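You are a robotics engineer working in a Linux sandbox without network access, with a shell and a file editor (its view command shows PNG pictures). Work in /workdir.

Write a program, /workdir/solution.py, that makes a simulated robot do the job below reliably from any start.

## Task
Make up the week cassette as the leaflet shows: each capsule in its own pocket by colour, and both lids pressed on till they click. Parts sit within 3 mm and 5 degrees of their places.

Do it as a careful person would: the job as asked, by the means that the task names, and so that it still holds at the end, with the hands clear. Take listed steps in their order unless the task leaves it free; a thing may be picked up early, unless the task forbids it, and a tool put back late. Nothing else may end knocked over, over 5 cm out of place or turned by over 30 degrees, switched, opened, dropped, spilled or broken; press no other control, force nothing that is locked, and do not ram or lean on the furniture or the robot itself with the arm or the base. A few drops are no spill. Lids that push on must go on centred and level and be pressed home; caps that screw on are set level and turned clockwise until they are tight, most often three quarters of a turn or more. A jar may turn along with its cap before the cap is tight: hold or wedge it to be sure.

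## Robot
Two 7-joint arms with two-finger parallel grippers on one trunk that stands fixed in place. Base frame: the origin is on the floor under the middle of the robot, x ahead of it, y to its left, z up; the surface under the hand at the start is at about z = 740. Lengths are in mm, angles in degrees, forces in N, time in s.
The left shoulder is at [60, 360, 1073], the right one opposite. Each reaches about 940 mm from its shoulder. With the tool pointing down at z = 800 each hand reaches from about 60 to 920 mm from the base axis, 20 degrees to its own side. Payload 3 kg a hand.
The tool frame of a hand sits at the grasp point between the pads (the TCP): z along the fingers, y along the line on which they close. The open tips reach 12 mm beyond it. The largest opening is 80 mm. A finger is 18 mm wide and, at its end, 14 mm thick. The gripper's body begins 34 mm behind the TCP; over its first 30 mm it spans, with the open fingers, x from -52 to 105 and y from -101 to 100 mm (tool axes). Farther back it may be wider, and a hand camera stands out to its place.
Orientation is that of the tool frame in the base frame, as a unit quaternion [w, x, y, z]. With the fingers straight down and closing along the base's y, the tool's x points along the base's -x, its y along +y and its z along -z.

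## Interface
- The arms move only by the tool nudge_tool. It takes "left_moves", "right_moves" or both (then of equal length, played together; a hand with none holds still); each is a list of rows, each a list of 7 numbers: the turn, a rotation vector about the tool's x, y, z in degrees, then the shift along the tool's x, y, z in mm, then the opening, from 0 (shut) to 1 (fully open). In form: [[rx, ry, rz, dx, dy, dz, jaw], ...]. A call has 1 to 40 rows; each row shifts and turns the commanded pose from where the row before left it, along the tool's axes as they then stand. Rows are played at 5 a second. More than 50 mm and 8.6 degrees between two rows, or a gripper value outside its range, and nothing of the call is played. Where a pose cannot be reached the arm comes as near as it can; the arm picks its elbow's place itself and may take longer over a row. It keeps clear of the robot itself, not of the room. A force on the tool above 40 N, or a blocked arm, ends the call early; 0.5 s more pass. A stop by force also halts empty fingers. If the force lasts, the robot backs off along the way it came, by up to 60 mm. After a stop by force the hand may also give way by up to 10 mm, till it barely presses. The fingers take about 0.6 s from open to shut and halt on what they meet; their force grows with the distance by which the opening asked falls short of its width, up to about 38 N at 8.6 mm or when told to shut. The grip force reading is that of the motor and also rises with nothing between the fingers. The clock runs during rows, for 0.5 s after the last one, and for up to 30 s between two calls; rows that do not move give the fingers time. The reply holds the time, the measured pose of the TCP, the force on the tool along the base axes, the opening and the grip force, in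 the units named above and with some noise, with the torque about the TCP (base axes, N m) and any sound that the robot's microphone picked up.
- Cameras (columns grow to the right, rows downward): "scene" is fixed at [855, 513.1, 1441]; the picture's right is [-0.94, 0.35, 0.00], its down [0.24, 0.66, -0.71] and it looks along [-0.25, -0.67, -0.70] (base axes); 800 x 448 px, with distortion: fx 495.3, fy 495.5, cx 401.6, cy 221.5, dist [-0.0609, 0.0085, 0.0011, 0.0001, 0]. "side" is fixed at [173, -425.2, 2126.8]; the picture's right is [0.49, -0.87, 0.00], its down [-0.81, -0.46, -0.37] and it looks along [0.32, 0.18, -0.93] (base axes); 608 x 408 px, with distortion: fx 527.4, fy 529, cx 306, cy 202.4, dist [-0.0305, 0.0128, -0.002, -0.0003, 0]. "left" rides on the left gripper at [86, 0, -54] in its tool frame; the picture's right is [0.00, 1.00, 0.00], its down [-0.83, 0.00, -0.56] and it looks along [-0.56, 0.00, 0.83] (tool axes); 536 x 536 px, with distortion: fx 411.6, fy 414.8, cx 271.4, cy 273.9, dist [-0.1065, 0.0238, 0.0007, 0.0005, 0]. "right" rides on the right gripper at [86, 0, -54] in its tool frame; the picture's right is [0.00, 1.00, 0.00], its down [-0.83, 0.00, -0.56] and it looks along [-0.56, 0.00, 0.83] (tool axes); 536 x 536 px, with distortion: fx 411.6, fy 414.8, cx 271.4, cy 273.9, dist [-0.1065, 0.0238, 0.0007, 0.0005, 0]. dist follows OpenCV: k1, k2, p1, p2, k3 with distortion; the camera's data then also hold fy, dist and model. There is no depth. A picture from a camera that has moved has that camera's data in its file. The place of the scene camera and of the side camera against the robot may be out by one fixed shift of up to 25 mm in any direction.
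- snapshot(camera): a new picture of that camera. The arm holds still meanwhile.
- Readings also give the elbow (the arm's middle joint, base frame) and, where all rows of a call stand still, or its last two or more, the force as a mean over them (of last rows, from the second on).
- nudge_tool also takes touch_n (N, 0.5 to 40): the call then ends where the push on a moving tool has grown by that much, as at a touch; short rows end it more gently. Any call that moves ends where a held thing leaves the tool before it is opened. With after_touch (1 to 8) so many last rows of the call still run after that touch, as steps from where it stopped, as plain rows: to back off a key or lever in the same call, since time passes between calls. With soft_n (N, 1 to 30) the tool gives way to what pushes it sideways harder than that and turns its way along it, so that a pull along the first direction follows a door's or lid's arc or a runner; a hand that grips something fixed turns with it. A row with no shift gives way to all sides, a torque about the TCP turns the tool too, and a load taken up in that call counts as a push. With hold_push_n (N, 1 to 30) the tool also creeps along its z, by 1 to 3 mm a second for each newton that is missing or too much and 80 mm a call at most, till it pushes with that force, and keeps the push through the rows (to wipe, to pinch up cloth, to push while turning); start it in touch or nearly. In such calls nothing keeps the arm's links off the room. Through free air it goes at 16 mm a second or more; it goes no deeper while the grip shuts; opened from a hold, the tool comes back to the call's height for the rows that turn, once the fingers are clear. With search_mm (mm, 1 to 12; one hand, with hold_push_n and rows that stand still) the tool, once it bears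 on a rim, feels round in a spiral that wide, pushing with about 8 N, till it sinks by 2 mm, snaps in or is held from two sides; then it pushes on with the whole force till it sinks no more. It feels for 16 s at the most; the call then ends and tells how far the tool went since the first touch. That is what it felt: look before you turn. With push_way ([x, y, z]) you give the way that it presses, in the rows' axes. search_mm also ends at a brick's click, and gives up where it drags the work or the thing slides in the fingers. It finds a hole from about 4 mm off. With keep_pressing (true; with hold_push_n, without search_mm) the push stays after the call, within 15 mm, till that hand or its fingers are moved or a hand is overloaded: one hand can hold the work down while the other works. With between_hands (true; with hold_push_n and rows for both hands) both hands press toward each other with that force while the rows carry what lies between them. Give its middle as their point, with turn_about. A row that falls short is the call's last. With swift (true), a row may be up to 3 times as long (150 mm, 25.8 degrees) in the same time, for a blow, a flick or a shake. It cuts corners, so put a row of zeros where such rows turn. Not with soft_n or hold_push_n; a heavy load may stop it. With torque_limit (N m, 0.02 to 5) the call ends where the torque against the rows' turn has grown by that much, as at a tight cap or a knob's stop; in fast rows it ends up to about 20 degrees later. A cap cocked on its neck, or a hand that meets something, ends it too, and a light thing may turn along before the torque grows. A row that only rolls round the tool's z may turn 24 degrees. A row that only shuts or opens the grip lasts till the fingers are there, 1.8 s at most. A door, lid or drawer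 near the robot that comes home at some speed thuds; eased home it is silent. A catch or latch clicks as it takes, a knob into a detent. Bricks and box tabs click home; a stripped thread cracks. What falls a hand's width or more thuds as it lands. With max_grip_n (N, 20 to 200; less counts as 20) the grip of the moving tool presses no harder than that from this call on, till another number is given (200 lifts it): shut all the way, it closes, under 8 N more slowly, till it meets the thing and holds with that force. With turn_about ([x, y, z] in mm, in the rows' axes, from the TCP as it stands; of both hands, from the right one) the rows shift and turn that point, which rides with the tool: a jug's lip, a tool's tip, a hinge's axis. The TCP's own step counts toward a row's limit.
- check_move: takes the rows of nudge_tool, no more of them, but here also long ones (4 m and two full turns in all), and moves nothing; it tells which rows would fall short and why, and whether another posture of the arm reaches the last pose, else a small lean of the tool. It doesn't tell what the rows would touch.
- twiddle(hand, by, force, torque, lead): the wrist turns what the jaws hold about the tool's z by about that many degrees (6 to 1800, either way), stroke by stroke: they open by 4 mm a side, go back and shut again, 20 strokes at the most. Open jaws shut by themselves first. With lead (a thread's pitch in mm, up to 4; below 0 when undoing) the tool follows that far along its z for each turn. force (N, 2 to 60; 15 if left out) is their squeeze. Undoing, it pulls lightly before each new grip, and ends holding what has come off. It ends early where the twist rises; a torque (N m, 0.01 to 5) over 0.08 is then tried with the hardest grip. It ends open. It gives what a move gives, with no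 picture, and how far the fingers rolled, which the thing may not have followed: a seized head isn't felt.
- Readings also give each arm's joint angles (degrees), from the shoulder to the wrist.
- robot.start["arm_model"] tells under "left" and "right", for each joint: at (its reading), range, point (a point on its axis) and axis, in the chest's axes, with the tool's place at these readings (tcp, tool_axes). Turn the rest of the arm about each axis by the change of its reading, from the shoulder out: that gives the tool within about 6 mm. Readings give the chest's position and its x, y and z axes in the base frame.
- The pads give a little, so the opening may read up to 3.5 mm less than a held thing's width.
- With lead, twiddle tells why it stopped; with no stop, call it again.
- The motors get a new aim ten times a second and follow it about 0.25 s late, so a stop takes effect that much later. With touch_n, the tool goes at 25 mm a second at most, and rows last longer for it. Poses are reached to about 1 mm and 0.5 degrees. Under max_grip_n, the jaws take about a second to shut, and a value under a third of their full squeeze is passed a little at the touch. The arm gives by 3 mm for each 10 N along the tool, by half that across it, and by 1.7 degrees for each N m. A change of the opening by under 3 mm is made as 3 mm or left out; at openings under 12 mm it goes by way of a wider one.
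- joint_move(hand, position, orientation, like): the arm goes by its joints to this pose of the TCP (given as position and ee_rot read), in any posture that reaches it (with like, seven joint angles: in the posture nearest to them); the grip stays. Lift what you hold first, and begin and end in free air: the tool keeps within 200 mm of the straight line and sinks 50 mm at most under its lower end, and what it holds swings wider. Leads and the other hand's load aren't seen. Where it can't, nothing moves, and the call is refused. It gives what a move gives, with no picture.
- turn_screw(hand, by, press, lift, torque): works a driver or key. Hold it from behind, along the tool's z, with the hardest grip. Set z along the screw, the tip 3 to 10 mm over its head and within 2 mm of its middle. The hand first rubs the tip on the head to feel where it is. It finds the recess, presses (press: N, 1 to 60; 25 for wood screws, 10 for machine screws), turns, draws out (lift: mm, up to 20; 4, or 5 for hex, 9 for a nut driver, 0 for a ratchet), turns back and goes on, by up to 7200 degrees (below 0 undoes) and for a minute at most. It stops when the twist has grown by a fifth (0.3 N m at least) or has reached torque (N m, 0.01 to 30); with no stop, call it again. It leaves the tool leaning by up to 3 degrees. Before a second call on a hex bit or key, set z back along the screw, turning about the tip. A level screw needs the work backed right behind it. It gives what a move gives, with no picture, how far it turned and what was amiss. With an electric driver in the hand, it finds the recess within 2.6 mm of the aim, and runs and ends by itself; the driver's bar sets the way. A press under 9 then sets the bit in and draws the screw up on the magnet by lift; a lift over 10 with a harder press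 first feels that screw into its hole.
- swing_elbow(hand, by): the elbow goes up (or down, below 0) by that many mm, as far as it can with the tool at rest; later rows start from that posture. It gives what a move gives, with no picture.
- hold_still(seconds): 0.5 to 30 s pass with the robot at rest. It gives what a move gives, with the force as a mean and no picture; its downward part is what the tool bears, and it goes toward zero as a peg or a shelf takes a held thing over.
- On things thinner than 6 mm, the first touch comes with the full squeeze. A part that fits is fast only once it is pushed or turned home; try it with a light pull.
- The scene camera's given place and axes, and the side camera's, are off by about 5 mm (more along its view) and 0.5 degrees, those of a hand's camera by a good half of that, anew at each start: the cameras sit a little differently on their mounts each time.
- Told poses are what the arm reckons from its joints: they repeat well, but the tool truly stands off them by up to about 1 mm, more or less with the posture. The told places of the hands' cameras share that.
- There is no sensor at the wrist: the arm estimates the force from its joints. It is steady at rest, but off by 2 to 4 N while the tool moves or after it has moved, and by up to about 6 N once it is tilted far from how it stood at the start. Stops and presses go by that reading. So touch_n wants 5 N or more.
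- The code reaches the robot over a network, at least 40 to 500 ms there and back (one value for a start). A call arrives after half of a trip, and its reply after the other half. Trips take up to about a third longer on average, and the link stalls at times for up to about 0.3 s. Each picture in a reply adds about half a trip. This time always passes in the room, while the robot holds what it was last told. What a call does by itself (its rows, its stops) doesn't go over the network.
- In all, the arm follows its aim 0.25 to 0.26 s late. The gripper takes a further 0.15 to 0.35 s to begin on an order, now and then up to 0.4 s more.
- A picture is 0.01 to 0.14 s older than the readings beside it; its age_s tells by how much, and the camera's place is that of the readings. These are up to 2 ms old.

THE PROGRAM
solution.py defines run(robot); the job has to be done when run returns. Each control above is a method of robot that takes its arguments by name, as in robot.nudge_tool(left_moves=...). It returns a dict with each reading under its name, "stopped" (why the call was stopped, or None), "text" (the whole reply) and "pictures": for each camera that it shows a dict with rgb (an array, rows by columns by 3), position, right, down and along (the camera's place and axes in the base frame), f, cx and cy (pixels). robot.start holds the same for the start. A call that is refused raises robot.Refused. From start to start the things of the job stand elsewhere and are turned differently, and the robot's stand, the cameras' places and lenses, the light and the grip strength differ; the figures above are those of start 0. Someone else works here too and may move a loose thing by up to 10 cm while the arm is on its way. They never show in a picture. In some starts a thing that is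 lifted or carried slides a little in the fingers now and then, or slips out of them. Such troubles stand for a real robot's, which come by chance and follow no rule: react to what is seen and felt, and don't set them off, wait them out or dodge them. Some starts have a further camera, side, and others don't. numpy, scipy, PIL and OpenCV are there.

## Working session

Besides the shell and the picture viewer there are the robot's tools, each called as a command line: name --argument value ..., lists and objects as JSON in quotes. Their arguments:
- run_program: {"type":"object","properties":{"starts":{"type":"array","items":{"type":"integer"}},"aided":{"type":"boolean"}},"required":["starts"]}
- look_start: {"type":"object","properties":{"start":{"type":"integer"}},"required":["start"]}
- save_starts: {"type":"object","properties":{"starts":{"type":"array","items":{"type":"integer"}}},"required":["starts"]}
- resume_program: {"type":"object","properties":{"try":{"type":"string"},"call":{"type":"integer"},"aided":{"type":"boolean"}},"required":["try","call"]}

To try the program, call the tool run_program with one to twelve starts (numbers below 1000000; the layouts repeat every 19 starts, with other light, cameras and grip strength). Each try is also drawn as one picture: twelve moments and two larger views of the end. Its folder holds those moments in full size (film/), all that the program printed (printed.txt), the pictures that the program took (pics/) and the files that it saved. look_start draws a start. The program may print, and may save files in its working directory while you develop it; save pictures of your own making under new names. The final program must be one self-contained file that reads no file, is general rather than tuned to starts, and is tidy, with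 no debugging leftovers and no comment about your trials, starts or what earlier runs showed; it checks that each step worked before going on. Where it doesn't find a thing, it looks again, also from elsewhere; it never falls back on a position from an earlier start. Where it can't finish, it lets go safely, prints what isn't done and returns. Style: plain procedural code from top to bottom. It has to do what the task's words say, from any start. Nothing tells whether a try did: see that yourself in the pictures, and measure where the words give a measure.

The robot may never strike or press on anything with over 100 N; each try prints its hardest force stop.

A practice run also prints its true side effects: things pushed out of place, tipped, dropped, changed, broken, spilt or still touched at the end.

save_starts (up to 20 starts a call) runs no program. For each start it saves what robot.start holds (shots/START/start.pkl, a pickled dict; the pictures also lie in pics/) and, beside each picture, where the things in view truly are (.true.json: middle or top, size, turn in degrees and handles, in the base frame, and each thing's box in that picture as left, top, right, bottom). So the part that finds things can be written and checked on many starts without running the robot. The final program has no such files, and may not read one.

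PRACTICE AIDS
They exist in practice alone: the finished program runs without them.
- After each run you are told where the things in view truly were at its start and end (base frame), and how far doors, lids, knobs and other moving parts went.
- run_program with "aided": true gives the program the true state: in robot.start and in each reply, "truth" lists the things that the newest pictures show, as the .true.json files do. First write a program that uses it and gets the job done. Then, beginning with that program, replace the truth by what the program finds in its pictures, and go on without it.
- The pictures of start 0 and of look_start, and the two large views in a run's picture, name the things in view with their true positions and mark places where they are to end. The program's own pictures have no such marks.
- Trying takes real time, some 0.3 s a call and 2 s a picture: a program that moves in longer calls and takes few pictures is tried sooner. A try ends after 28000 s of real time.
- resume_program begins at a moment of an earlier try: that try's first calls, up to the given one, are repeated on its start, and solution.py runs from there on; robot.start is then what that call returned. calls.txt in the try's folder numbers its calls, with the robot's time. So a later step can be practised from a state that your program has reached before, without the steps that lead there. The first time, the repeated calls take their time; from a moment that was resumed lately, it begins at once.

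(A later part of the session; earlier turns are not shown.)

```bash
cd /workdir && cat src/i_caps.py; cat tmp/lib.py tmp/dev.py tmp/build.py tmp/ed.py
```

```text
# ---------------------------------------------------------------- capsules

def capsule_distance(frame, points):
    """How far points lie from a capsule's skin, seen from above."""
    return box_distance(frame, (CAPSULE_CORE, 0), points) - CAPSULE_RADIUS


def ground_height(work, points, skip, margin=1.4):
    """The height of the highest thing at or right beside each point; the capsule skip is left out."""
    height = np.full(points.shape[:-1], TABLE)
    if work["mat"] is not None:
        distance = box_distance(work["mat"], np.subtract(MAT, 10), points) - 10
        height[distance < margin] = TABLE + RIM_HEIGHT
        height[distance < -RIM_WIDTH - margin] = TABLE + MAT_FLOOR
    boxes = footprints(work) + [(work["cassette"] @ seat_of(name), STRIP) for name in work["seated"]]
    boxes += [(raised(lid, HANDLE_HEIGHT), (16, 6)) for lid in work["lids"]]
    for frame, half in boxes:
        height = np.maximum(height, np.where(box_distance(frame, half, points) < margin, frame[2, 3], 0))
    low, high = points.reshape(-1, 3).min(axis=0) - 20, points.reshape(-1, 3).max(axis=0) + 20
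    for other in work["capsules"]:
        if other is not skip and np.all((low < other["pose"][:3, 3])[:2] & (other["pose"][:3, 3] < high)[:2]):
            near = capsule_distance(other["pose"], points) < margin + 1
            height = np.maximum(height, np.where(near, other["pose"][2, 3] + CAPSULE_RADIUS, 0))
    return height


def finger_soles(shut, opening):
    """Points of the fingers' ends on their way between two openings, in the frame of the hand."""
    reach = np.linspace(shut / 2, opening / 2 + FINGER_THICKNESS, 9)
    return grid(np.linspace(-0.5, 0.5, 5) * FINGER_WIDTH, np.concatenate([reach, -reach]), -FINGER_TIP)


def plan_grasp(work, hand, capsule, near_yaw=None):
    """The best way to take a capsule past the rim and its neighbours: by its sides and deep, where there is room.

    Returns its cost, the hand's pose, the opening and how far the tips reach under the capsule's middle.
    """
    centre, options = capsule["pose"][:3, 3], []
    misses = [yaw_of(miss) for other, miss in work["misses"] if other == hand and np.linalg.norm(miss[:2, 3] - centre[:2]) < 12]
    for turn in range(-75, 105, 15):
        extent = 2 * (CAPSULE_RADIUS + CAPSULE_CORE * abs(np.sin(np.radians(turn))))
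        for yaw in yaw_of(capsule["pose"]) + turn + np.array([0, 180]):
            if near_yaw is not None and abs(wrap(yaw - near_yaw)) > 20:
                continue
            base_cost = TURN_COSTS[abs(turn) // 15] + sum(2 + 3 * (abs(wrap(miss - yaw, 180)) < 35) for miss in misses)
            for lean in leanings(work, hand, capsule["pose"]):
                frame = pose(centre, yaw, lean) @ pose((0, 0, FINGER_TIP))
                cost = base_cost + strain(work, hand, raised(frame, -3))
                for play_room in (4.5, 2.5) if cost < np.inf else ():
                    shifts = grid((0, 3, -3, 6, -6), (0, play_room - 2, 2 - play_room), 0)
                    opening = extent + 2 * play_room
                    soles = carry(frame, finger_soles(extent, opening) + shifts[:, None])
                    options.append((cost + (4.5 - play_room) / 2, frame, opening, shifts, soles))
    if not options:
        return np.inf, None, 0, 0
    soles = np.array([option[4] for option in options])
    clearance = 0.6 - 0.4 * min(len(misses), 2)
    depths = np.minimum((soles[..., 2] - ground_height(work, soles, capsule)).min(axis=2) - clearance, 3.8)
    costs = np.array([cost + shifts[:, 0] ** 2 / 12 + np.abs(shifts[:, 1]) / 3 for cost, _, _, shifts, _ in options])
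    costs += np.minimum(2.5 * (3.8 - depths) ** 2, 10 - depths) + 20 * np.minimum(depths, 0) ** 2
    best, place = np.unravel_index(np.argmin(costs), costs.shape)
    _, frame, opening, shifts, _ = options[best]
    depth = depths[best, place]
    return costs[best, place], frame @ pose(shifts[place] - depth * UP), opening, depth


def plan_release(work, hand, held, place, yaws):
    """The cost and the pose of a hand that holds the capsule over a place, along one of the yaws, tips just clear."""
    options = []
    for yaw in yaws:
        for lean in leanings(work, hand, place):
            frame = pose((0, 0, 0), yaw - yaw_of(held), lean)
            lowest = carry(frame, finger_soles(0, 34))[:, 2].min()
            frame[:3, 3] = place[:3, 3] - carry(frame, held[:3, 3]) * (1, 1, 0) - lowest * UP
            options.append((strain(work, hand, frame), frame))
    return min(options, key=lambda option: option[0])


def pocket_pose(work, name, index):
    return work["cassette"] @ seat_of(name) @ pose((POCKETS[index], 0, 0), 90)


def plan_filling(work, hand, held, name, index):
    pocket = raised(pocket_pose(work, name, index), 1.5)
    return plan_release(work, hand, held, pocket, yaw_of(pocket) + np.array([0, 180]))


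def forget(work, capsule):
    work["capsules"] = [other for other in work["capsules"] if other is not capsule]


def close_in_on(work, hand, capsule):
    """Bring the hand over a capsule, looking twice on the way.  Returns the capsule as seen from there, or None."""
    work["opening"][hand] = 40
    if not travel(work, hand, raised(plan_grasp(work, hand, capsule)[1], 70)):
        return None
    first = look(work, hand)
    note_capsules(work, [first])
    alike = [other for other in work["capsules"] if other["colour"] == capsule["colour"]
             and np.linalg.norm(other["pose"][:2, 3] - capsule["pose"][:2, 3]) < 12]
    if not alike:
        LOG('capsule not there', PS(capsule["pose"]))  #DBG
        return None
    capsule = alike[0]
    _, grasp, work["opening"][hand], _ = plan_grasp(work, hand, capsule)
    if grasp is None or not move(work, hand, raised(grasp, 70), raised(grasp, 24)):
        return None
    second = look(work, hand)
    frame, share, _ = fit_outline([first, second], capsule_outline, capsule["pose"], (3, 3, 1, 0.01, 3, 8), (3, 1.5, 1))
    LOG('capsule', hand, capsule["colour"], PS(frame), round(share, 2), TRUE(work, 'capsule', frame))  #DBG
    if share < 0.7:
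        forget(work, capsule)
        return None
    if abs(frame[2, 3] - capsule["pose"][2, 3]) < 1.8:
        frame = pose((*frame[:2, 3], capsule["pose"][2, 3]), yaw_of(frame))
        frame, _, _ = fit_outline([second], capsule_outline, frame, (3, 3, 0.01, 0.01, 0.01, 8), (2, 1.5, 1))
    capsule["pose"] = frame
    return capsule


def pick_capsule(work, hand, capsule):
    """Take up the capsule under the hand.  Returns its pose in the hand, or None."""
    _, grasp, opening, depth = plan_grasp(work, hand, capsule, yaw_of(hand_pose(work, hand)))
    if grasp is None:
        return None
    LOG('  grasp', PS(inverse(capsule["pose"]) @ grasp), 'open', round(opening, 1), 'depth', round(depth, 1))  #DBG
    work["opening"][hand] = opening
    if not move(work, hand, raised(grasp, 13)) or not settle(work, hand, raised(grasp, 13), 0.7):
        return None
    touched = lower(work, hand, hand_pose(work, hand)[2, 3] - grasp[2, 3], 5)
    if not touched and 0.4 < hand_pose(work, hand)[2, 3] - grasp[2, 3] < 1.6:
        lower(work, hand, hand_pose(work, hand)[2, 3] - grasp[2, 3], 5)
    held = inverse(hand_pose(work, hand)) @ capsule["pose"]
    LOG('  held', PS(held), end=' ')  #DBG
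    if hand_pose(work, hand)[2, 3] > grasp[2, 3] + 1.5:
        LOG('STOPPED HIGH')  #DBG
        return None
    set_fingers(work, hand, 0)
    LOG(grip_width(work, hand))  #DBG
    if not (holds_capsule(work, hand) and rise(work, hand, max(TABLE + 55, grasp[2, 3] + 20)) and holds_capsule(work, hand)):
        set_fingers(work, hand, opening)
        return None
    forget(work, capsule)
    yaw = 0.0 if grip_width(work, hand) < 13 else wrap(yaw_of(held), 180)
    return pose((held[0, 3], 0, held[2, 3]), yaw, lean_of(held))


def holds_capsule(work, hand):
    return work["opening"][hand] == 0 and 6.5 < grip_width(work, hand) < 27


def let_go(work, hand):
    set_fingers(work, hand, grip_width(work, hand) + 9)


def lay_down(work, hand, held, colour):
    """Lay the held capsule on a free place that both arms reach with ease.  Tells whether it got there."""
    spots = grid(np.arange(430, 700, 10), np.arange(-120, 200, 10), 0)
    around = ground_height(work, spots[:, None] + grid(*[np.arange(-32, 33, 4)] * 2, 0), None, 3.0)
    reach = np.max([np.linalg.norm((spots - shoulder)[:, :2], axis=1) for shoulder in work["shoulder"].values()], axis=0)
    costs = np.linalg.norm((spots - hand_pose(work, hand)[:3, 3])[:, :2], axis=1) + 10 * np.maximum(reach - 735, 0)
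    best = np.argmin(costs + 1e4 * (np.ptp(around, axis=1) > 0) + 1e4 * (around[:, 0] > TABLE + MAT_FLOOR))
    place = pose(spots[best] + around[best, 0] * UP)
    _, goal = plan_release(work, hand, held, place, np.arange(-20, 21, 10))
    goal = raised(goal, max(0.9, place[2, 3] + CAPSULE_RADIUS + 0.2 - (goal @ held)[2, 3]))
    move(work, hand, *way_round(work, hand, raised(goal, TABLE + 55 - goal[2, 3])), raised(goal, 13))
    arrived = holds_capsule(work, hand)
    if arrived:
        lower(work, hand, hand_pose(work, hand)[2, 3] - goal[2, 3], 5)
        frame = hand_pose(work, hand) @ held
        work["capsules"].append({"pose": pose((*frame[:2, 3], place[2, 3] + CAPSULE_RADIUS), yaw_of(frame)),
                                 "colour": colour})
    let_go(work, hand)
    rise(work, hand, TABLE + 70)
    return arrived


def way_round(work, hand, goal):
    """The shortest way to a pose that keeps a capsule from passing over the cassette, as far as that can be done."""
    x, y, z = carry(inverse(work["cassette"]), goal[:3, 3])
    end, side = np.add(CASSETTE, 16) * (1, np.sign(y))
    detours = [[], [(x, side)]]
    for sign in (1, -1):
        detours += [[(sign * end, side)], [(sign * end, side), (x, side)], [(sign * end, -side), (sign * end, side)],
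                    [(sign * end, -side), (sign * end, side), (x, side)]]
    options = []
    for detour in detours:
        way = [shifted(goal, carry(work["cassette"], (*point, z)) - goal[:3, 3]) for point in detour] + [goal]
        corners = np.array([frame[:3, 3] for frame in [hand_pose(work, hand)] + way])
        points = np.linspace(corners[:-1], corners[1:], 50)
        risk = 1 + 15 * (box_distance(work["cassette"], CASSETTE, points) < 10)
        length = np.sum(risk.mean(axis=0) * np.linalg.norm(np.diff(corners, axis=0), axis=1))
        options.append((length + 40 * sum(strain(work, hand, frame) for frame in way[:-1]), way))
    return min(options, key=lambda option: option[0])[1]


def drop_in(work, hand, held, name, index):
    """Carry the held capsule to its pocket and let it go there."""
    for attempt in range(3):
        cost, goal = plan_filling(work, hand, held, name, index)
        if cost == np.inf or not move(work, hand, *way_round(work, hand, raised(goal, 22))) or not holds_capsule(work, hand):
            return
        view = look(work, hand)
        if not track_cassette(work, [hiding(view, carry(view["hand"] @ held, grid((-16, 16), (-6, 6), (-6, 6))))]):
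            return
        frame, share, _ = fit_outline([from_hand(dict(view, free=view["whole"]))], capsule_outline, held,
                                      (3, 0.3, 0.7, 0.01, 3, 3), (3.5, 2, 1))
        LOG('  in hand', PS(frame), round(share, 2))  #DBG
        if share < 0.7 or np.linalg.norm(lean_of(frame)) > 20:
            return
        held = frame
        cost, goal = plan_filling(work, hand, held, name, index)
        if cost == np.inf or not move(work, hand, raised(goal, 7)):
            return
        if settle(work, hand, raised(goal, 7), 0.9) and holds_capsule(work, hand):
            lower(work, hand, hand_pose(work, hand)[2, 3] - goal[2, 3], 4)
            let_go(work, hand)
            return


def view_pocket(work, hand, name, index):
    """A close view of a pocket, with the cassette's place brought up to date; None if the cassette is not found."""
    for attempt in range(3):
        pocket = pocket_pose(work, name, index)
        stands = [pocket @ pose(yaw=yaw) @ pose((ahead, 0, height), 0, (0, tip))
                  for ahead, height, tip in ((35, 40, 0), (15, 55, 0), (0, 76, 0), (-15, 55, -15)) for yaw in (0, 180)]
        travel(work, hand, min(stands, key=lambda stand: strain(work, hand, stand) + stand[2, 3] / 15))
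        view = look(work, hand)
        if track_cassette(work, [view]):
            return view
        if not find_cassette_again(work, hand):
            break
    return None


def pocket_content(work, view, name, index):
    """The colour of the capsule that lies in a pocket, "empty", or None where that is not clear."""
    pocket = pocket_pose(work, name, index)
    inside = colour_at([view], carry(pocket, grid(np.arange(-6, 7, 2), (-2, -1, 0, 1, 2), CAPSULE_SEAT + 2)))
    ground = colour_at([view], carry(pocket, grid(np.arange(-10, 11, 4), (-11, 11), 0)))
    if inside is None or ground is None:
        return None
    LOG('  pocket', name, index, np.log(inside / inside[1]), capsule_colour(inside, ground), REL(work, pocket))  #DBG
    return "empty" if hue_of(inside) == name else capsule_colour(inside, ground)


def pocket_skew(work, view, name, index):
    """By how much the capsule in a pocket is turned from it; None if it is not seen lying on the pocket's floor."""
    seat = raised(pocket_pose(work, name, index), CAPSULE_SEAT)
    frame, share, _ = fit_outline([view], capsule_outline, seat, (2, 1, 0.1, 0.01, 0.01, 0.01), (3, 1.5, 1))
    LOG('  skew', capsule_skew(view, frame), PS(inverse(seat) @ frame), round(share, 2))  #DBG
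    return capsule_skew(view, frame) if share > 0.5 else None


def plan_stroke(work, hand, name, index):
    """A pose in which an edge of the shut fingers lies along a pocket's capsule, and the way across it from there."""
    options = []
    for yaw in (0, 180):
        pocket = pocket_pose(work, name, index) @ pose(yaw=yaw)
        for side in (1, -1):
            frame = pocket @ pose((0, 6.5 * side, -3), 0, (-20 * side, 0)) @ pose((0, -FINGER_THICKNESS * side, FINGER_TIP))
            options.append((strain(work, hand, frame), frame, -side * pocket[:3, 1]))
    return min(options, key=lambda option: option[0])


def straighten(work, name, index):
    """Roll a capsule that lies askew against its pocket's side till it lies straight."""
    hand = min(SIDES, key=lambda hand: plan_stroke(work, hand, name, index)[0] + 2 * (hand != work["busy"]))
    for stroke in range(5):
        view = view_pocket(work, hand, name, index)
        skew = None if view is None else pocket_skew(work, view, name, index)
        cost, frame, across = plan_stroke(work, hand, name, index)
        if skew is None or abs(skew) < 3 or cost == np.inf:
            return
        set_fingers(work, hand, 0)
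        if travel(work, hand, raised(frame, 9)) and settle(work, hand, raised(frame, 9), 0.5) and lower(work, hand, 13, 13, 7):
            axes = (hand_pose(work, hand) @ TOOL_AXES)[:3, :3].T
            play(work, hand, [[0, 0, 0, *(axes @ step)] for step in [-UP] + [across] * 6])
        rise(work, hand, TABLE + 70)
        work["opening"][hand] = 18


def choose_capsule(work, name, index):
    """The hand and the capsule to go on with, and whether that hand also reaches the pocket."""
    filling = {hand: plan_filling(work, hand, pose((0, 0, -9)), name, index)[0] for hand in SIDES}
    options = []
    for capsule in work["capsules"]:
        if capsule["colour"] == work["plan"][name][index]:
            for hand in SIDES:
                direct = filling[hand] <= max(5, min(filling.values()))
                cost = plan_grasp(work, hand, capsule)[0] + (filling[hand] if direct else 12) + 2 * (hand != work["busy"])
                cost += max(0, box_distance(work["mat"], MAT, capsule["pose"][:3, 3]) - 150) / 5
                if cost < np.inf:
                    options.append((cost, hand, capsule, direct))
    return min(options, key=lambda option: option[0])[1:] if options else None


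def bring_capsule(work, name, index):
    """Take a capsule of the pocket's colour there, or to a place from which that is easier.  False after a mishap."""
    choice = choose_capsule(work, name, index)
    if choice is None:
        return False
    hand, capsule, direct = choice
    place = capsule["pose"][:3, 3]
    capsule = close_in_on(work, hand, capsule)
    held = None if capsule is None else pick_capsule(work, hand, capsule)
    if held is None:
        work["misses"].append((hand, pose(place, yaw_of(hand_pose(work, hand)))))
        return False
    if not direct or FINGER_TIP + held[2, 3] < 2 or grip_width(work, hand) > 13:
        return lay_down(work, hand, held, capsule["colour"])
    drop_in(work, hand, held, name, index)
    if holds_capsule(work, hand):
        lay_down(work, hand, held, capsule["colour"])
        return False
    view = view_pocket(work, hand, name, index)
    content = None if view is None else pocket_content(work, view, name, index)
    if content in ("empty", None):
        return False
    work["filled"][name, index] = content
    skew = pocket_skew(work, view, name, index)
    if skew is None or abs(skew) > 3:
        straighten(work, name, index)
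    return True


def fill_pocket(work, name, index):
    """Go on till a capsule lies in the pocket; after each mishap the whole table is looked over anew."""
    mishaps = 0
    for attempt in range(20):
        if (name, index) in work["filled"] or mishaps > 7:
            break
        if not bring_capsule(work, name, index):
            LOG('MISHAP')  #DBG
            mishaps += 1
            take_stock(work, mishaps)
            check_pockets(work)


def check_pockets(work):
    """Look into all pockets and note what lies in them."""
    hand = min(SIDES, key=lambda hand: plan_filling(work, hand, pose((0, 0, -9)), "morning", 3)[0])
    work["opening"][hand] = 80
    for name in ROWS:
        for middle, indices in ((1, (0, 1, 2)), (4, (3, 4, 5, 6))):
            view = view_pocket(work, hand, name, middle)
            for index in indices if view is not None else ():
                content = pocket_content(work, view, name, index)
                if content == "empty":
                    work["filled"].pop((name, index), None)
                elif content:
                    work["filled"][name, index] = content
import glob,pickle,json,os,sys,time
for _f in sorted(glob.glob('/workdir/src/*.py')): exec(compile(open(_f).read(),_f,'exec'))
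np.set_printoptions(suppress=True,precision=2,linewidth=170)
def save(n,im): cv2.imwrite(n,np.ascontiguousarray(im[:,:,::-1]))
def told_tool(r,h):
    q=r[h+'_ee_rot']; T=pose(r[h+'_position']); T[:3,:3]=Rotation.from_quat([*q[1:],q[0]]).as_matrix(); return T@TOOL_AXES
def loadlog(n):
    return pickle.load(open(f'/workdir/runs/00{5 if n<10 else 6}_start{n}/log.pkl','rb'))
RUNS=[n for n in range(19) if n!=14]
def meanpose(Ts):
    T=pose(np.mean([t[:3,3] for t in Ts],0)); T[:3,:3]=Rotation.from_matrix([t[:3,:3] for t in Ts]).mean().as_matrix(); return T
def loadpic(f):
    p=json.load(open(f[:-4]+'.json')); p={k:(np.array(v) if isinstance(v,list) else v) for k,v in p.items()}; p['rgb']=cv2.imread(f)[:,:,::-1].copy(); return p
def overlay(view,items,sc=2,gamma=.7,mask=True):
    im=(255*(view["rgb"]/260.)**gamma).astype(np.uint8)
    if mask: im[view['free']==0,2]=200
    im=cv2.resize(im,None,fx=sc,fy=sc,interpolation=cv2.INTER_CUBIC)
    for P,col in items:
        for uv in project(view,P): cv2.circle(im,tuple(int(round(v*16)) for v in (uv+.5)*sc-.5),16,col,-1,cv2.LINE_AA,4)
    return im[::-1,::-1]
def opts(view,outline,T): return carry(T,outline(carry(inverse(T),view['camera'][:3,3]))[:,:3])
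SC=[]
def logviews(n,tags=('survey',)):
    G=loadlog(n); M=pickle.load(open('/workdir/tmp/mounts.pkl','rb')); V=[]
    gain={h:find_gain([e['pic'] for e in G['log'] if e['tag']=='survey' and e['hand']==h],M[n,h][1],80) for h in SIDES}
    for e in G['log']:
        if e['tag'] in tags:
            told,mount=M[n,e['hand']]; V.append(hiding_fingers(make_view(e['pic'],camera_pose(e['pic'])@inverse(told),mount,gain[e['hand']]),e['r'][e['hand']+'_width']))
    T={}
    for e in [G['start']]+G['log']:
        for t in e['truth']: T[t['name'],tuple(t['centre'])]=t
    return V,list(T.values())
def ps(T): return '(%.1f %.1f %.1f y%.1f l%.1f,%.1f)'%(*T[:3,3],yaw_of(T),*lean_of(T))
def mosaic(V,area,step,z):
    P=plane_points(area,step,z); out=np.zeros(P.shape,np.uint8); best=np.zeros(P.shape[:2])
    for v in V:
        px=project(v,P); w=sample(v['free'],px,cv2.INTER_NEAREST)/np.linalg.norm(P-v['camera'][:3,3],axis=2)
        m=w>best; out[m]=sample(v['rgb'],px)[m]; best=np.maximum(best,w)
    return out
def up(im): return np.ascontiguousarray(im.transpose(1,0,2)[::-1,::-1])
def loadviews(run):
    out={}
    f=open(sorted(glob.glob(f'/workdir/runs/{run}*/views.pkl')+glob.glob(f'/workdir/runs/{run}/views.pkl'),key=len)[0],'rb')
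    while True:
        try: e=pickle.load(f)
        except EOFError: break
        out[e['n']]=e
    if 'gain' not in out[1]['state']:
        g={}
        for h in SIDES:
            es=[e for e in out.values() if e['hand']==h][:3]
            if es: g[h]=find_gain([dict(e['pic'],rgb=cv2.imdecode(e['png'],cv2.IMREAD_COLOR)) for e in es],es[0]['state']['mount'][h],es[0]['width']) if es[0]['width']>70 else np.ones(3)
        for e in out.values(): e['state']['gain']=g
    return out
def mkview(e):
    pic=dict(e['pic'],rgb=cv2.imdecode(e['png'],cv2.IMREAD_COLOR))
    v=make_view(pic,e['H'],e['state']['mount'][e['hand']],e['state']['gain'][e['hand']])
    return dict(hiding_fingers(v,e['width']),whole=v['free'])
# usage: dev.py RUN VIEW driver.py  -> solution.py that resumes with the state of that view; prints the call number
import sys,base64,subprocess
exec(open('/workdir/tmp/lib.py').read())
run,n,drv=sys.argv[1],int(sys.argv[2]),sys.argv[3]
e=loadviews(run)[n]; st=dict(e['state'])
calls=[l.split()[0] for l in open(f'/workdir/runs/{run}/calls.txt') if 'snapshot' in l]
def lit(o):
    if isinstance(o,np.ndarray): return 'np.array(%r)'%o.tolist()
    if isinstance(o,dict): return '{'+','.join(f'{k!r}:{lit(v)}' for k,v in o.items())+'}'
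    if isinstance(o,(list,tuple)): return ('[%s]' if isinstance(o,list) else '(%s,)')%','.join(map(lit,o))
    return repr(o) if not isinstance(o,np.generic) else repr(o.item())
subprocess.run(['python3','/workdir/tmp/build.py','debug'])
open('/workdir/solution.py','a').write(f'''

def run(robot):
    work = dict(robot=robot, reading=robot.start, busy={e['hand']!r}, opening={{h: robot.start[h + '_width'] for h in SIDES}}, capsules=[], misses=[], closed=set(), heard='',
                shoulder={{h: np.array([60., 360. * SIDES[h], 1073.]) for h in SIDES}},
                plan={{'morning': 'green red green red green white white'.split(), 'evening': 'black white black red black green black'.split()}})
    work.update({lit(st)})
    HOOK(work)
    drive(work, {e['hand']!r})

'''+open(drv).read())
print('resume',run,'call',calls[n-1],'hand',e['hand'])
import sys,glob
debug='debug' in sys.argv
out=[a for a in sys.argv[1:] if a.endswith('.py')]
txt=''.join(open(f).read() for f in sorted(glob.glob('/workdir/src/*.py')))
if not debug: txt=''.join(l for l in txt.splitlines(True) if not l.rstrip().endswith('#DBG'))
for a in sys.argv[1:]:
    if a.startswith('slips='): txt+='SLIPS.update(dict(%s))\n'%a[6:]
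while '\n\n\n\n' in txt: txt=txt.replace('\n\n\n\n','\n\n\n')
open(out[0] if out else '/workdir/solution.py','w').write(txt.rstrip()+'\n')
def sub(f,a,b,cnt=1):
    f='/workdir/src/'+f+'.py'; s=open(f).read(); assert s.count(a)>=1,(f,a); open(f,'w').write(s.replace(a,b,cnt))
def cut(f,start,end,new):
    f='/workdir/src/'+f+'.py'; s=open(f).read(); i=s.index(start); j=s.index(end,i) if end else len(s); open(f,'w').write(s[:i]+new+s[j:])
```

```bash
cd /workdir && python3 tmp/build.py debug
```

```text
(no output)
```

run_program --starts '[10,11,12,13]' --aided true

```text
start 10: the program ran to its end; ended at 1109 s after 714 calls; force stops 0; side effects: none; picture: runs/016_start10/film.png
truly, at the start (base frame, mm): week cassette middle [608.0, -145.0, 747.0], turned 179.0 degrees; morning strip middle [574.0, -487.0, 753.0], turned -84.0 degrees; moringa capsule middle [582.0, 179.0, 749.0], turned -1.0 degrees; beetroot capsule middle [702.0, 177.0, 749.0], turned 6.0 degrees; moringa capsule middle [563.0, 146.0, 749.0], turned 148.0 degrees; beetroot capsule middle [699.0, 117.0, 749.0], turned -119.0 degrees; moringa capsule middle [580.0, 35.0, 750.0], turned 111.0 degrees; calcium capsule middle [745.0, 182.0, 749.0], turned -138.0 degrees; calcium capsule middle [771.0, 115.0, 749.0], turned 95.0 degrees; evening strip middle [639.0, -455.0, 753.0], turned -86.0 degrees; black seed capsule middle [661.0, 244.0, 749.0], turned -34.0 degrees; calcium capsule middle [738.0, 270.0, 749.0], turned -67.0 degrees; black seed capsule middle [642.0, 178.0, 749.0], turned -8.0 degrees; beetroot capsule middle [703.0, 227.0, 749.0], turned -8.0 degrees; black seed capsule middle [633.0, 143.0, 749.0], turned 33.0 degrees; moringa capsule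 middle [460.0, 216.0, 745.0], turned 173.0 degrees
truly, at the end (base frame, mm): week cassette middle [607.0, -144.0, 747.0], turned 180.0 degrees; morning strip middle [611.0, -174.0, 755.0], turned 180.0 degrees; moringa capsule middle [629.0, -174.0, 758.0], turned -90.0 degrees; beetroot capsule middle [608.0, -115.0, 758.0], turned -91.0 degrees; moringa capsule middle [673.0, -175.0, 758.0], turned 90.0 degrees; beetroot capsule middle [606.0, -173.0, 758.0], turned -90.0 degrees; moringa capsule middle [564.0, -113.0, 758.0], turned 87.0 degrees; calcium capsule middle [562.0, -174.0, 758.0], turned -91.0 degrees; calcium capsule middle [541.0, -172.0, 758.0], turned 91.0 degrees; evening strip middle [612.0, -114.0, 755.0], turned 179.0 degrees; black seed capsule middle [630.0, -113.0, 758.0], turned -90.0 degrees; calcium capsule middle [651.0, -115.0, 758.0], turned -91.0 degrees; black seed capsule middle [586.0, -114.0, 758.0], turned -91.0 degrees; beetroot capsule middle [650.0, -175.0, 758.0], turned -94.0 degrees; black seed capsule middle [541.0, -112.0, 758.0], turned 88.0 degrees; moringa capsule middle [585.0, -174.0, 758.0], turned 90.0 degrees
Not done: the evening lid

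start 11: the program ran to its end; ended at 908 s after 571 calls; force stops 0; side effects: none; picture: runs/016_start11/film.png
truly, at the start (base frame, mm): week cassette middle [694.0, -201.0, 747.0], turned -102.0 degrees; morning strip middle [624.0, -483.0, 753.0], turned -91.0 degrees; moringa capsule middle [620.0, 97.0, 749.0], turned 85.0 degrees; beetroot capsule middle [764.0, 80.0, 749.0], turned -145.0 degrees; moringa capsule middle [567.0, 34.0, 745.0], turned 100.0 degrees; beetroot capsule middle [751.0, 40.0, 749.0], turned 8.0 degrees; moringa capsule middle [651.0, 7.0, 749.0], turned -99.0 degrees; calcium capsule middle [801.0, 103.0, 749.0], turned -124.0 degrees; calcium capsule middle [810.0, 57.0, 749.0], turned 70.0 degrees; evening strip middle [681.0, -463.0, 753.0], turned -92.0 degrees; black seed capsule middle [690.0, 139.0, 749.0], turned -6.0 degrees; calcium capsule middle [810.0, 141.0, 749.0], turned 1.0 degrees; black seed capsule middle [671.0, 88.0, 749.0], turned 6.0 degrees; beetroot capsule middle [743.0, 184.0, 749.0], turned -54.0 degrees; black seed capsule middle [710.0, 30.0, 749.0], turned 5.0 degrees; moringa capsule middle [600.0, 168.0, 749.0], turned -131.0 degrees
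truly, at the end (base frame, mm): week cassette middle [694.0, -201.0, 747.0], turned -102.0 degrees; morning strip middle [723.0, -204.0, 755.0], turned -102.0 degrees; moringa capsule middle [737.0, -143.0, 758.0], turned -12.0 degrees; beetroot capsule middle [721.0, -208.0, 758.0], turned 168.0 degrees; moringa capsule middle [653.0, -238.0, 758.0], turned -13.0 degrees; beetroot capsule middle [730.0, -165.0, 758.0], turned -13.0 degrees; moringa capsule middle [726.0, -187.0, 758.0], turned 168.0 degrees; calcium capsule middle [710.0, -273.0, 758.0], turned 166.0 degrees; calcium capsule middle [674.0, -152.0, 758.0], turned -12.0 degrees; evening strip middle [665.0, -190.0, 755.0], turned -102.0 degrees; black seed capsule middle [650.0, -259.0, 758.0], turned -12.0 degrees; calcium capsule middle [714.0, -251.0, 758.0], turned 166.0 degrees; black seed capsule middle [659.0, -216.0, 758.0], turned -11.0 degrees; beetroot capsule middle [666.0, -194.0, 758.0], turned 168.0 degrees; black seed capsule middle [670.0, -174.0, 758.0], turned -12.0 degrees; moringa capsule middle [718.0, -229.0, 758.0], turned 170.0 degrees
The cassette is made up and both lids have clicked.

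start 12: the program ran to its end; ended at 892 s after 508 calls; force stops 0; side effects: none; picture: runs/016_start12/film.png
truly, at the start (base frame, mm): week cassette middle [621.0, -258.0, 747.0], turned 14.0 degrees; morning strip middle [568.0, -590.0, 753.0], turned -85.0 degrees; moringa capsule middle [589.0, 35.0, 749.0], turned -91.0 degrees; beetroot capsule middle [695.0, 50.0, 749.0], turned 7.0 degrees; moringa capsule middle [430.0, -50.0, 745.0], turned 39.0 degrees; beetroot capsule middle [701.0, -29.0, 749.0], turned 100.0 degrees; moringa capsule middle [481.0, -76.0, 745.0], turned -134.0 degrees; calcium capsule middle [766.0, 65.0, 749.0], turned 129.0 degrees; calcium capsule middle [766.0, -27.0, 749.0], turned 167.0 degrees; evening strip middle [636.0, -584.0, 753.0], turned -85.0 degrees; black seed capsule middle [668.0, 140.0, 749.0], turned -55.0 degrees; calcium capsule middle [725.0, 141.0, 749.0], turned -105.0 degrees; black seed capsule middle [617.0, 48.0, 749.0], turned 92.0 degrees; beetroot capsule middle [695.0, 100.0, 749.0], turned -7.0 degrees; black seed capsule middle [641.0, 12.0, 749.0], turned -167.0 degrees; moringa capsule middle [552.0, 95.0, 749.0], turned -38.0 degrees
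truly, at the end (base frame, mm): week cassette middle [620.0, -258.0, 747.0], turned 14.0 degrees; morning strip middle [609.0, -230.0, 755.0], turned 13.0 degrees; moringa capsule middle [670.0, -276.0, 758.0], turned -76.0 degrees; beetroot capsule middle [613.0, -229.0, 758.0], turned 104.0 degrees; moringa capsule middle [591.0, -232.0, 758.0], turned 104.0 degrees; beetroot capsule middle [571.0, -240.0, 758.0], turned 103.0 degrees; moringa capsule middle [549.0, -244.0, 758.0], turned -82.0 degrees; calcium capsule middle [677.0, -212.0, 758.0], turned 104.0 degrees; calcium capsule middle [655.0, -220.0, 758.0], turned -77.0 degrees; evening strip middle [623.0, -287.0, 755.0], turned 14.0 degrees; black seed capsule middle [691.0, -270.0, 758.0], turned -76.0 degrees; calcium capsule middle [585.0, -296.0, 758.0], turned -76.0 degrees; black seed capsule middle [648.0, -280.0, 758.0], turned 108.0 degrees; beetroot capsule middle [627.0, -286.0, 758.0], turned 104.0 degrees; black seed capsule middle [605.0, -290.0, 758.0], turned -77.0 degrees; moringa capsule middle [634.0, -223.0, 758.0], turned -77.0 degrees
The cassette is made up and both lids have clicked.

start 13: the program ran to its end; ended at 930 s after 519 calls; force stops 0; side effects: none; picture: runs/016_start13/film.png
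truly, at the start (base frame, mm): week cassette middle [608.0, -149.0, 747.0], turned -30.0 degrees; morning strip middle [548.0, -434.0, 753.0], turned -95.0 degrees; moringa capsule middle [472.0, 144.0, 745.0], turned -20.0 degrees; beetroot capsule middle [695.0, 150.0, 749.0], turned 7.0 degrees; moringa capsule middle [575.0, 100.0, 749.0], turned 0.0 degrees; beetroot capsule middle [715.0, 69.0, 749.0], turned -138.0 degrees; moringa capsule middle [579.0, 8.0, 749.0], turned 164.0 degrees; calcium capsule middle [755.0, 150.0, 749.0], turned -7.0 degrees; calcium capsule middle [766.0, 29.0, 749.0], turned -90.0 degrees; evening strip middle [616.0, -440.0, 753.0], turned -95.0 degrees; black seed capsule middle [611.0, 234.0, 749.0], turned 34.0 degrees; calcium capsule middle [755.0, 200.0, 749.0], turned 0.0 degrees; black seed capsule middle [635.0, 150.0, 749.0], turned -7.0 degrees; beetroot capsule middle [669.0, 185.0, 749.0], turned -28.0 degrees; black seed capsule middle [614.0, 112.0, 749.0], turned -175.0 degrees; moringa capsule middle [506.0, 214.0, 745.0], turned 125.0 degrees
truly, at the end (base frame, mm): week cassette middle [610.0, -148.0, 747.0], turned -31.0 degrees; morning strip middle [622.0, -120.0, 755.0], turned -31.0 degrees; moringa capsule middle [570.0, -87.0, 758.0], turned -121.0 degrees; beetroot capsule middle [595.0, -174.0, 758.0], turned -121.0 degrees; moringa capsule middle [607.0, -111.0, 758.0], turned -122.0 degrees; beetroot capsule middle [626.0, -124.0, 758.0], turned -121.0 degrees; moringa capsule middle [630.0, -196.0, 758.0], turned 59.0 degrees; calcium capsule middle [663.0, -144.0, 758.0], turned -120.0 degrees; calcium capsule middle [558.0, -151.0, 758.0], turned -121.0 degrees; evening strip middle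 [591.0, -171.0, 755.0], turned -31.0 degrees; black seed capsule middle [614.0, -184.0, 758.0], turned 59.0 degrees; calcium capsule middle [682.0, -156.0, 758.0], turned -114.0 degrees; black seed capsule middle [538.0, -141.0, 758.0], turned -121.0 degrees; beetroot capsule middle [588.0, -101.0, 758.0], turned -120.0 degrees; black seed capsule middle [576.0, -162.0, 758.0], turned 59.0 degrees; moringa capsule middle [644.0, -133.0, 758.0], turned 60.0 degrees
The cassette is made up and both lids have clicked.
```

```bash
cd /workdir && for s in 10 11 12 13; do echo "== $s"; grep -E "MISHAP|left the tool|not there|STOPPED|off goal|CONTORTED|sits|40 N|final lid|settle" runs/016_start$s/log.txt | cut -c1-200; done; sed -n '/=== lids/,$p' runs/016_start10/log.txt | cut -c1-220
```

```text
== 10
sits (-0.1 -0.0 0.8 y-0.2 l-0.0,0.1) 0.93
settle 0.33 0.35
sits (-0.1 0.2 0.1 y-0.1 l0.0,0.0) 0.97
settle 0.61 0.26
MISHAP
settle 1.21 0.25
stopped right in row 10 (right hand): the held thing left the tool; the commanded pose is now the measured one (595.9 -291.4 804.9 y28.2 l-0.2,0.2)
off goal right (589.8 -228.9 805.7 y-0.5 l-0.1,0.3) (595.9 -291.4 804.9 y28.2 l-0.2,0.2) [39.5, 30.1, -29.8, 127.0, 29.6, 29.9, -41.4]
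MISHAP
CONTORTED [37.7, 4.6, -56.1, 134.9, 5.4, 42.5, -22.5]
settle 0.81 0.34
settle 0.37 0.29
off goal right (886.9 -285.6 853.0 y86.2 l0.0,0.0) (830.6 -285.9 884.9 y86.0 l-0.2,0.0) [4.9, 54.7, 1.1, 61.6, -1.2, 63.8, -80.0]
MISHAP
off goal right (896.0 -189.7 855.3 y78.1 l0.0,0.0) (833.9 -188.2 891.9 y78.2 l-0.2,0.0) [14.1, 60.8, -3.3, 49.6, 3.0, 69.6, -66.7]
MISHAP
off goal right (887.6 -287.2 852.3 y86.3 l0.0,0.0) (832.6 -286.1 884.4 y86.4 l-0.1,-0.1) [10.7, 55.5, -8.8, 60.8, 8.0, 64.2, -84.2]
MISHAP
off goal right (880.2 -276.2 857.7 y89.1 l0.0,0.0) (833.0 -275.6 884.4 y89.2 l0.0,0.0) [14.8, 56.7, -14.8, 59.5, 13.5, 65.3, -88.3]
off goal right (879.2 -245.8 807.9 y89.1 l0.0,0.0) (811.4 -245.5 847.6 y89.0 l0.0,0.0) [19.2, 55.3, -16.1, 68.2, 15.4, 58.5, -87.4]
off goal right (877.3 -240.4 806.8 y89.6 l-0.2,-2.9) (814.3 -239.1 844.0 y89.6 l-0.5,-2.9) [20.4, 54.7, -16.3, 70.8, 15.1, 53.8, -87.2]
off goal right (877.3 -240.4 806.8 y89.6 l-0.2,-2.9) (814.8 -240.0 843.7 y89.6 l-0.1,-3.0) [20.1, 54.6, -16.0, 71.0, 15.4, 53.5, -87.6]
off goal right (877.3 -240.4 806.8 y89.6 l-0.2,-2.9) (813.9 -239.8 843.6 y89.6 l-0.1,-3.0) [20.2, 54.4, -16.0, 71.4, 15.4, 53.3, -87.6]
off goal right (877.3 -240.4 806.8 y89.6 l-0.2,-2.9) (813.9 -239.6 843.7 y89.6 l-0.5,-2.9) [20.4, 54.6, -16.2, 71.0, 15.1, 53.7, -87.3]
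off goal right (877.3 -240.4 806.8 y89.6 l-0.2,-2.9) (814.6 -240.1 843.8 y89.6 l-0.0,-3.1) [20.1, 54.6, -16.0, 71.0, 15.4, 53.5, -87.6]
settle 72.8 0.26
MISHAP
CONTORTED [28.8, 4.2, -47.3, 134.5, 4.9, 42.8, -22.3]
off goal right (885.1 -309.1 852.4 y86.0 l0.0,0.0) (830.5 -308.8 883.7 y85.9 l0.1,0.1) [1.6, 54.3, 3.7, 62.7, -3.3, 63.2, -80.7]
MISHAP
off goal right (888.3 -287.7 851.6 y86.3 l0.0,0.0) (831.3 -288.5 884.2 y86.4 l0.0,0.2) [4.9, 55.0, 0.6, 61.2, -0.6, 63.9, -80.8]
MISHAP
off goal right (888.0 -303.7 849.9 y87.4 l0.0,0.0) (831.3 -301.8 884.1 y87.6 l-0.2,0.0) [7.9, 54.6, -5.9, 62.1, 5.1, 63.5, -85.3]
MISHAP
off goal right (887.2 -310.2 851.2 y85.1 l0.0,0.0) (830.4 -310.4 882.6 y85.1 l-0.3,0.2) [11.3, 55.0, -12.4, 62.5, 11.0, 63.7, -85.9]
MISHAP
   #191 final lid morning (-1.2 -0.7 2.2 y0.4 l-0.6,-0.0) 0.86
   #192 final lid evening (2.2 1.9 4.7 y0.4 l-0.3,0.1) 0.86
CONTORTED [31.3, 4.2, -49.8, 134.9, 4.8, 42.4, -22.0]
== 11
settle 1.1 0.49
sits (-0.1 -0.1 0.2 y-0.1 l-0.0,0.1) 0.96
settle 0.66 0.38
settle 1.27 0.37
sits (-0.0 -0.2 0.8 y0.3 l0.0,0.1) 0.97
settle 0.87 0.34
settle 0.72 0.36
settle 0.18 0.35
CONTORTED [32.3, 4.1, -50.6, 135.1, 4.6, 42.0, -21.9]
settle 1.11 0.43
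MISHAP
settle 0.85 0.15
   #119 final lid morning (0.3 -0.1 1.8 y-0.0 l0.4,0.1) 0.97
   #120 final lid evening (-0.4 -1.1 2.7 y-0.2 l0.4,-0.2) 0.89
== 12
settle 1.05 0.52
settle 0.56 0.17
off goal right (612.4 -228.9 810.0 y13.7 l-0.1,-0.4) (612.4 -229.4 805.7 y13.7 l-0.1,-0.4) [18.7, 28.7, -5.0, 123.0, 4.9, 28.1, -3.6]
sits (-0.1 -0.4 0.5 y0.1 l-0.0,0.0) 0.96
sits (0.0 0.8 0.3 y-0.4 l-0.0,-0.2) 0.87
settle 0.66 0.25
settle 0.45 0.35
settle 0.65 0.17
settle 0.45 0.39
settle 0.59 0.42
settle 0.7 0.34
   #105 final lid morning (-0.3 1.4 1.8 y-0.2 l-0.5,-0.1) 0.97
   #106 final lid evening (-0.3 0.8 1.5 y-0.2 l-1.0,-0.3) 0.67
== 13
settle 0.81 0.17
sits (0.2 0.2 -0.0 y0.1 l-0.0,0.3) 0.93
settle 0.86 0.42
MISHAP
settle 0.38 0.32
sits (0.0 0.0 0.6 y-0.1 l0.0,0.0) 0.89
settle 1.0 0.46
off goal right (575.8 8.5 831.0 y163.1 l0.0,0.0) (578.0 7.8 827.7 y163.1 l-0.3,-0.3) [30.6, 34.5, 5.0, 107.7, -5.3, 37.9, -124.1]
settle 0.75 0.34
settle 1.18 0.22
settle 1.03 0.23
settle 0.92 0.19
   #110 final lid morning (1.1 0.1 2.0 y0.5 l0.3,0.4) 0.99
   #111 final lid evening (-0.2 0.9 2.1 y-0.1 l1.5,-0.1) 0.86
=== lids 500.0
   #82 part (708.9 -453.9 751.9 y94.1 l-0.0,0.4) 0.99 1.0 T[612 -174 755 y179 t0]
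   #83 part (708.9 -454.0 751.9 y94.1 l-0.0,0.5) 0.54 1.0 T[612 -174 755 y179 t0]
MISHAP
   #84    #85    #86    #87    #88    #89    #90    #91    #92 parts (607.0 -144.1 753.9 y179.5 l-0.1,0.2) mat (672.7 152.5 748.3 y178.8 l0.0,-0.0) (779.3 -448.7 749.5 y94.4 l0.2,0.2) (611.8 -437.1 751.9 y95.7 l0.3,1.0)
capsules
   #93 part (613.2 -436.4 751.6 y95.6 l-0.1,0.3) 1.0 1.0 T[612 -174 755 y179 t0]
   #94 part (613.1 -436.3 751.9 y95.6 l-0.2,0.3) 1.0 1.0 T[612 -174 755 y179 t0]
settle 1.21 0.25
grasp (0.2 0.9 0.7 y0.0 l-0.2,0.1)
   #95 held (1.6 0.0 -15.6 y0.0 l0.0,-0.1) 0.96 (1.1 0.2 -15.5 y0.1 l0.1,0.3) 0.96
stopped right in row 10 (right hand): the held thing left the tool; the commanded pose is now the measured one (595.9 -291.4 804.9 y28.2 l-0.2,0.2)
off goal right (589.8 -228.9 805.7 y-0.5 l-0.1,0.3) (595.9 -291.4 804.9 y28.2 l-0.2,0.2) [39.5, 30.1, -29.8, 127.0, 29.6, 29.9, -41.4]
MISHAP
CONTORTED [37.7, 4.6, -56.1, 134.9, 5.4, 42.5, -22.5]
now [-9.4, 2.8, -9.1, 134.8, 0.7, 42.5, -18.8] None
   #96    #97    #98    #99    #100    #101    #102    #103    #104 parts (606.6 -143.6 753.8 y179.5 l0.1,0.2) mat (672.1 151.8 748.4 y178.9 l0.0,-0.0) (778.5 -449.0 750.0 y94.4 l0.2,0.3) (889.9 -240.7 753.0 y86.2 l0.0,0
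capsules bla[ 528 -339]
   #105 part (779.0 -448.6 752.0 y94.1 l-0.2,0.1) 0.99 1.0 T[612 -174 755 y179 t0]
   #106 part (778.9 -448.6 752.2 y94.1 l-0.2,-0.1) 1.0 1.0 T[612 -174 755 y179 t0]
settle 0.81 0.34
grasp (-0.3 0.0 -0.0 y0.0 l0.0,-0.3)
   #107 held (2.0 0.0 -14.9 y0.0 l0.0,0.3) 0.83 (1.3 -0.2 -15.6 y0.0 l-0.1,0.8) 0.93
   #108 held (2.0 0.0 -14.9 y0.0 l0.0,0.3) 0.89 (1.6 0.3 -14.9 y-0.3 l0.1,1.9) 0.8
   #109 held (2.0 0.0 -14.9 y0.0 l0.0,0.3) 0.82 (2.5 -0.7 -15.5 y0.1 l-0.3,0.1) 0.79
cassette (607.6 -144.4 755.0 y179.4 l-0.2,0.4) 0.96 0.56 T[607 -144 747 y180 t0]
strip under lid (-0.4 -0.4 -0.2 y-0.0 l0.0,-0.0) 0.87
settle 0.37 0.29
stopped right in row 11 (right hand): touch (606.1 -173.5 782.2 y-0.5 l0.1,-0.1)
lowered (0.5 0.5 0.5 y0.2 l0.1,0.2) [1.9, -0.9, 0.5] None
stopped right in row 9 (right hand): touch (606.4 -173.6 782.0 y-0.5 l-0.0,-0.7)
pressed 18 (0.8 0.4 0.3 y0.2 l0.0,-0.4) [1.5, -0.8, 2.2]
heard snap
stopped right in row 12 (right hand): touch (606.5 -173.7 780.6 y-0.5 l-0.0,-0.6)
pressed 28 (0.8 0.3 -1.1 y0.2 l0.0,-0.2) [0.2, -1.6, 2.1]
off goal right (886.9 -285.6 853.0 y86.2 l0.0,0.0) (830.6 -285.9 884.9 y86.0 l-0.2,0.0) [4.9, 54.7, 1.1, 61.6, -1.2, 63.8, -80.0]
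   #110 part (889.7 -241.0 752.8 y85.9 l0.2,-0.2) 0.37 0.98 T[611 -174 755 y180 t0]
MISHAP
   #111    #112    #113    #114    #115    #116    #117    #118    #119 parts (606.2 -144.0 754.1 y179.4 l-0.0,-0.0) mat (672.5 152.4 748.3 y178.9 l0.0,-0.0) (905.3 -145.7 755.3 y78.1 l0.4,0.1)
capsules bla[ 531 -336]
off goal right (896.0 -189.7 855.3 y78.1 l0.0,0.0) (833.9 -188.2 891.9 y78.2 l-0.2,0.0) [14.1, 60.8, -3.3, 49.6, 3.0, 69.6, -66.7]
   #120 part (905.8 -146.8 754.9 y78.8 l0.4,0.1) 0.42 0.96 T[612 -114 755 y179 t0]
MISHAP
   #121    #122    #123    #124    #125    #126    #127    #128    #129 parts (606.2 -143.5 753.9 y179.3 l0.2,-0.0) mat (672.1 151.8 748.4 y178.9 l0.0,-0.0) (890.5 -242.3 752.3 y86.3 l0.1,-0.0)
capsules bla[ 529 -338]
off goal right (887.6 -287.2 852.3 y86.3 l0.0,0.0) (832.6 -286.1 884.4 y86.4 l-0.1,-0.1) [10.7, 55.5, -8.8, 60.8, 8.0, 64.2, -84.2]
   #130 part (889.2 -242.0 752.1 y85.2 l-0.6,-0.5) 0.35 1.0 T[611 -174 755 y180 t0]
MISHAP
   #131    #132    #133    #134    #135    #136    #137    #138    #139 parts (606.5 -144.4 753.8 y179.3 l-0.0,-0.0) mat (673.1 153.0 748.3 y178.8 l0.0,-0.0) (880.9 -231.2 757.7 y89.1 l-0.3,-1.4)
capsules
off goal right (880.2 -276.2 857.7 y89.1 l0.0,0.0) (833.0 -275.6 884.4 y89.2 l0.0,0.0) [14.8, 56.7, -14.8, 59.5, 13.5, 65.3, -88.3]
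   #140 part (879.4 -233.8 762.9 y89.4 l-0.2,-1.0) 0.63 0.99 T[611 -174 755 y180 t0]
off goal right (879.2 -245.8 807.9 y89.1 l0.0,0.0) (811.4 -245.5 847.6 y89.0 l0.0,0.0) [19.2, 55.3, -16.1, 68.2, 15.4, 58.5, -87.4]
   #141 part (878.1 -238.6 769.9 y89.6 l-0.2,-2.9) 0.63 0.93 T[611 -174 755 y180 t0]
off goal right (877.3 -240.4 806.8 y89.6 l-0.2,-2.9) (814.3 -239.1 844.0 y89.6 l-0.5,-2.9) [20.4, 54.7, -16.3, 70.8, 15.1, 53.8, -87.2]
off goal right (877.3 -240.4 806.8 y89.6 l-0.2,-2.9) (814.8 -240.0 843.7 y89.6 l-0.1,-3.0) [20.1, 54.6, -16.0, 71.0, 15.4, 53.5, -87.6]
off goal right (877.3 -240.4 806.8 y89.6 l-0.2,-2.9) (813.9 -239.8 843.6 y89.6 l-0.1,-3.0) [20.2, 54.4, -16.0, 71.4, 15.4, 53.3, -87.6]
off goal right (877.3 -240.4 806.8 y89.6 l-0.2,-2.9) (813.9 -239.6 843.7 y89.6 l-0.5,-2.9) [20.4, 54.6, -16.2, 71.0, 15.1, 53.7, -87.3]
off goal right (877.3 -240.4 806.8 y89.6 l-0.2,-2.9) (814.6 -240.1 843.8 y89.6 l-0.0,-3.1) [20.1, 54.6, -16.0, 71.0, 15.4, 53.5, -87.6]
settle 72.8 0.26
MISHAP
CONTORTED [28.8, 4.2, -47.3, 134.5, 4.9, 42.8, -22.3]
now [-8.1, 3.0, -10.4, 134.6, 1.0, 42.6, -19.1] None
   #142    #143    #144    #145    #146    #147    #148    #149    #150 parts (606.2 -144.0 754.0 y179.3 l-0.0,0.0) mat (672.5 152.5 748.4 y179.0 l0.0,-0.0) (888.3 -264.2 752.4 y86.0 l-0.1,-0.2)
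capsules
off goal right (885.1 -309.1 852.4 y86.0 l0.0,0.0) (830.5 -308.8 883.7 y85.9 l0.1,0.1) [1.6, 54.3, 3.7, 62.7, -3.3, 63.2, -80.7]
   #151 part (886.8 -263.4 752.4 y86.1 l0.3,-1.4) 0.36 0.98 T[611 -174 755 y180 t0]
MISHAP
   #152    #153    #154    #155    #156    #157    #158    #159    #160 parts (606.2 -143.5 753.8 y179.3 l0.2,0.0) mat (671.9 151.8 748.3 y178.9 l0.0,-0.0) (891.3 -242.8 751.6 y86.3 l0.1,0.2)
capsules bla[ 528 -339]
off goal right (888.3 -287.7 851.6 y86.3 l0.0,0.0) (831.3 -288.5 884.2 y86.4 l0.0,0.2) [4.9, 55.0, 0.6, 61.2, -0.6, 63.9, -80.8]
   #161 part (890.6 -243.4 751.3 y86.0 l0.2,0.0) 0.32 1.0 T[611 -174 755 y180 t0]
MISHAP
   #162    #163    #164    #165    #166    #167    #168    #169    #170 parts (606.5 -144.5 753.9 y179.4 l-0.1,0.0) mat (673.0 153.1 748.3 y178.9 l0.0,-0.0) (890.1 -258.8 749.9 y87.4 l0.6,-0.3)
capsules bla[ 528 -339]
off goal right (888.0 -303.7 849.9 y87.4 l0.0,0.0) (831.3 -301.8 884.1 y87.6 l-0.2,0.0) [7.9, 54.6, -5.9, 62.1, 5.1, 63.5, -85.3]
   #171 part (889.6 -258.6 750.0 y86.6 l1.2,-0.9) 0.35 1.0 T[611 -174 755 y180 t0]
MISHAP
   #172    #173    #174    #175    #176    #177    #178    #179    #180 parts (606.1 -143.9 754.2 y179.3 l-0.0,0.1) mat (672.5 152.5 748.3 y178.9 l0.0,-0.0) (891.1 -265.4 751.2 y85.1 l0.2,0.1)
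capsules bla[ 528 -339]
off goal right (887.2 -310.2 851.2 y85.1 l0.0,0.0) (830.4 -310.4 882.6 y85.1 l-0.3,0.2) [11.3, 55.0, -12.4, 62.5, 11.0, 63.7, -85.9]
   #181 part (891.4 -264.1 749.7 y85.5 l-0.4,-0.3) 0.36 0.98 T[611 -174 755 y180 t0]
MISHAP
   #182    #183    #184    #185    #186    #187    #188    #189    #190 parts (606.1 -143.6 753.9 y179.2 l0.2,0.1) mat (672.1 151.7 748.4 y178.9 l0.0,-0.0) (908.5 -152.4 752.0 y77.7 l0.0,-0.8)
capsules
   #191 final lid morning (-1.2 -0.7 2.2 y0.4 l-0.6,-0.0) 0.86
   #192 final lid evening (2.2 1.9 4.7 y0.4 l-0.3,0.1) 0.86
CONTORTED [31.3, 4.2, -49.8, 134.9, 4.8, 42.4, -22.0]
now [-16.5, 2.8, -2.0, 134.8, 0.1, 42.3, -18.5] None
```

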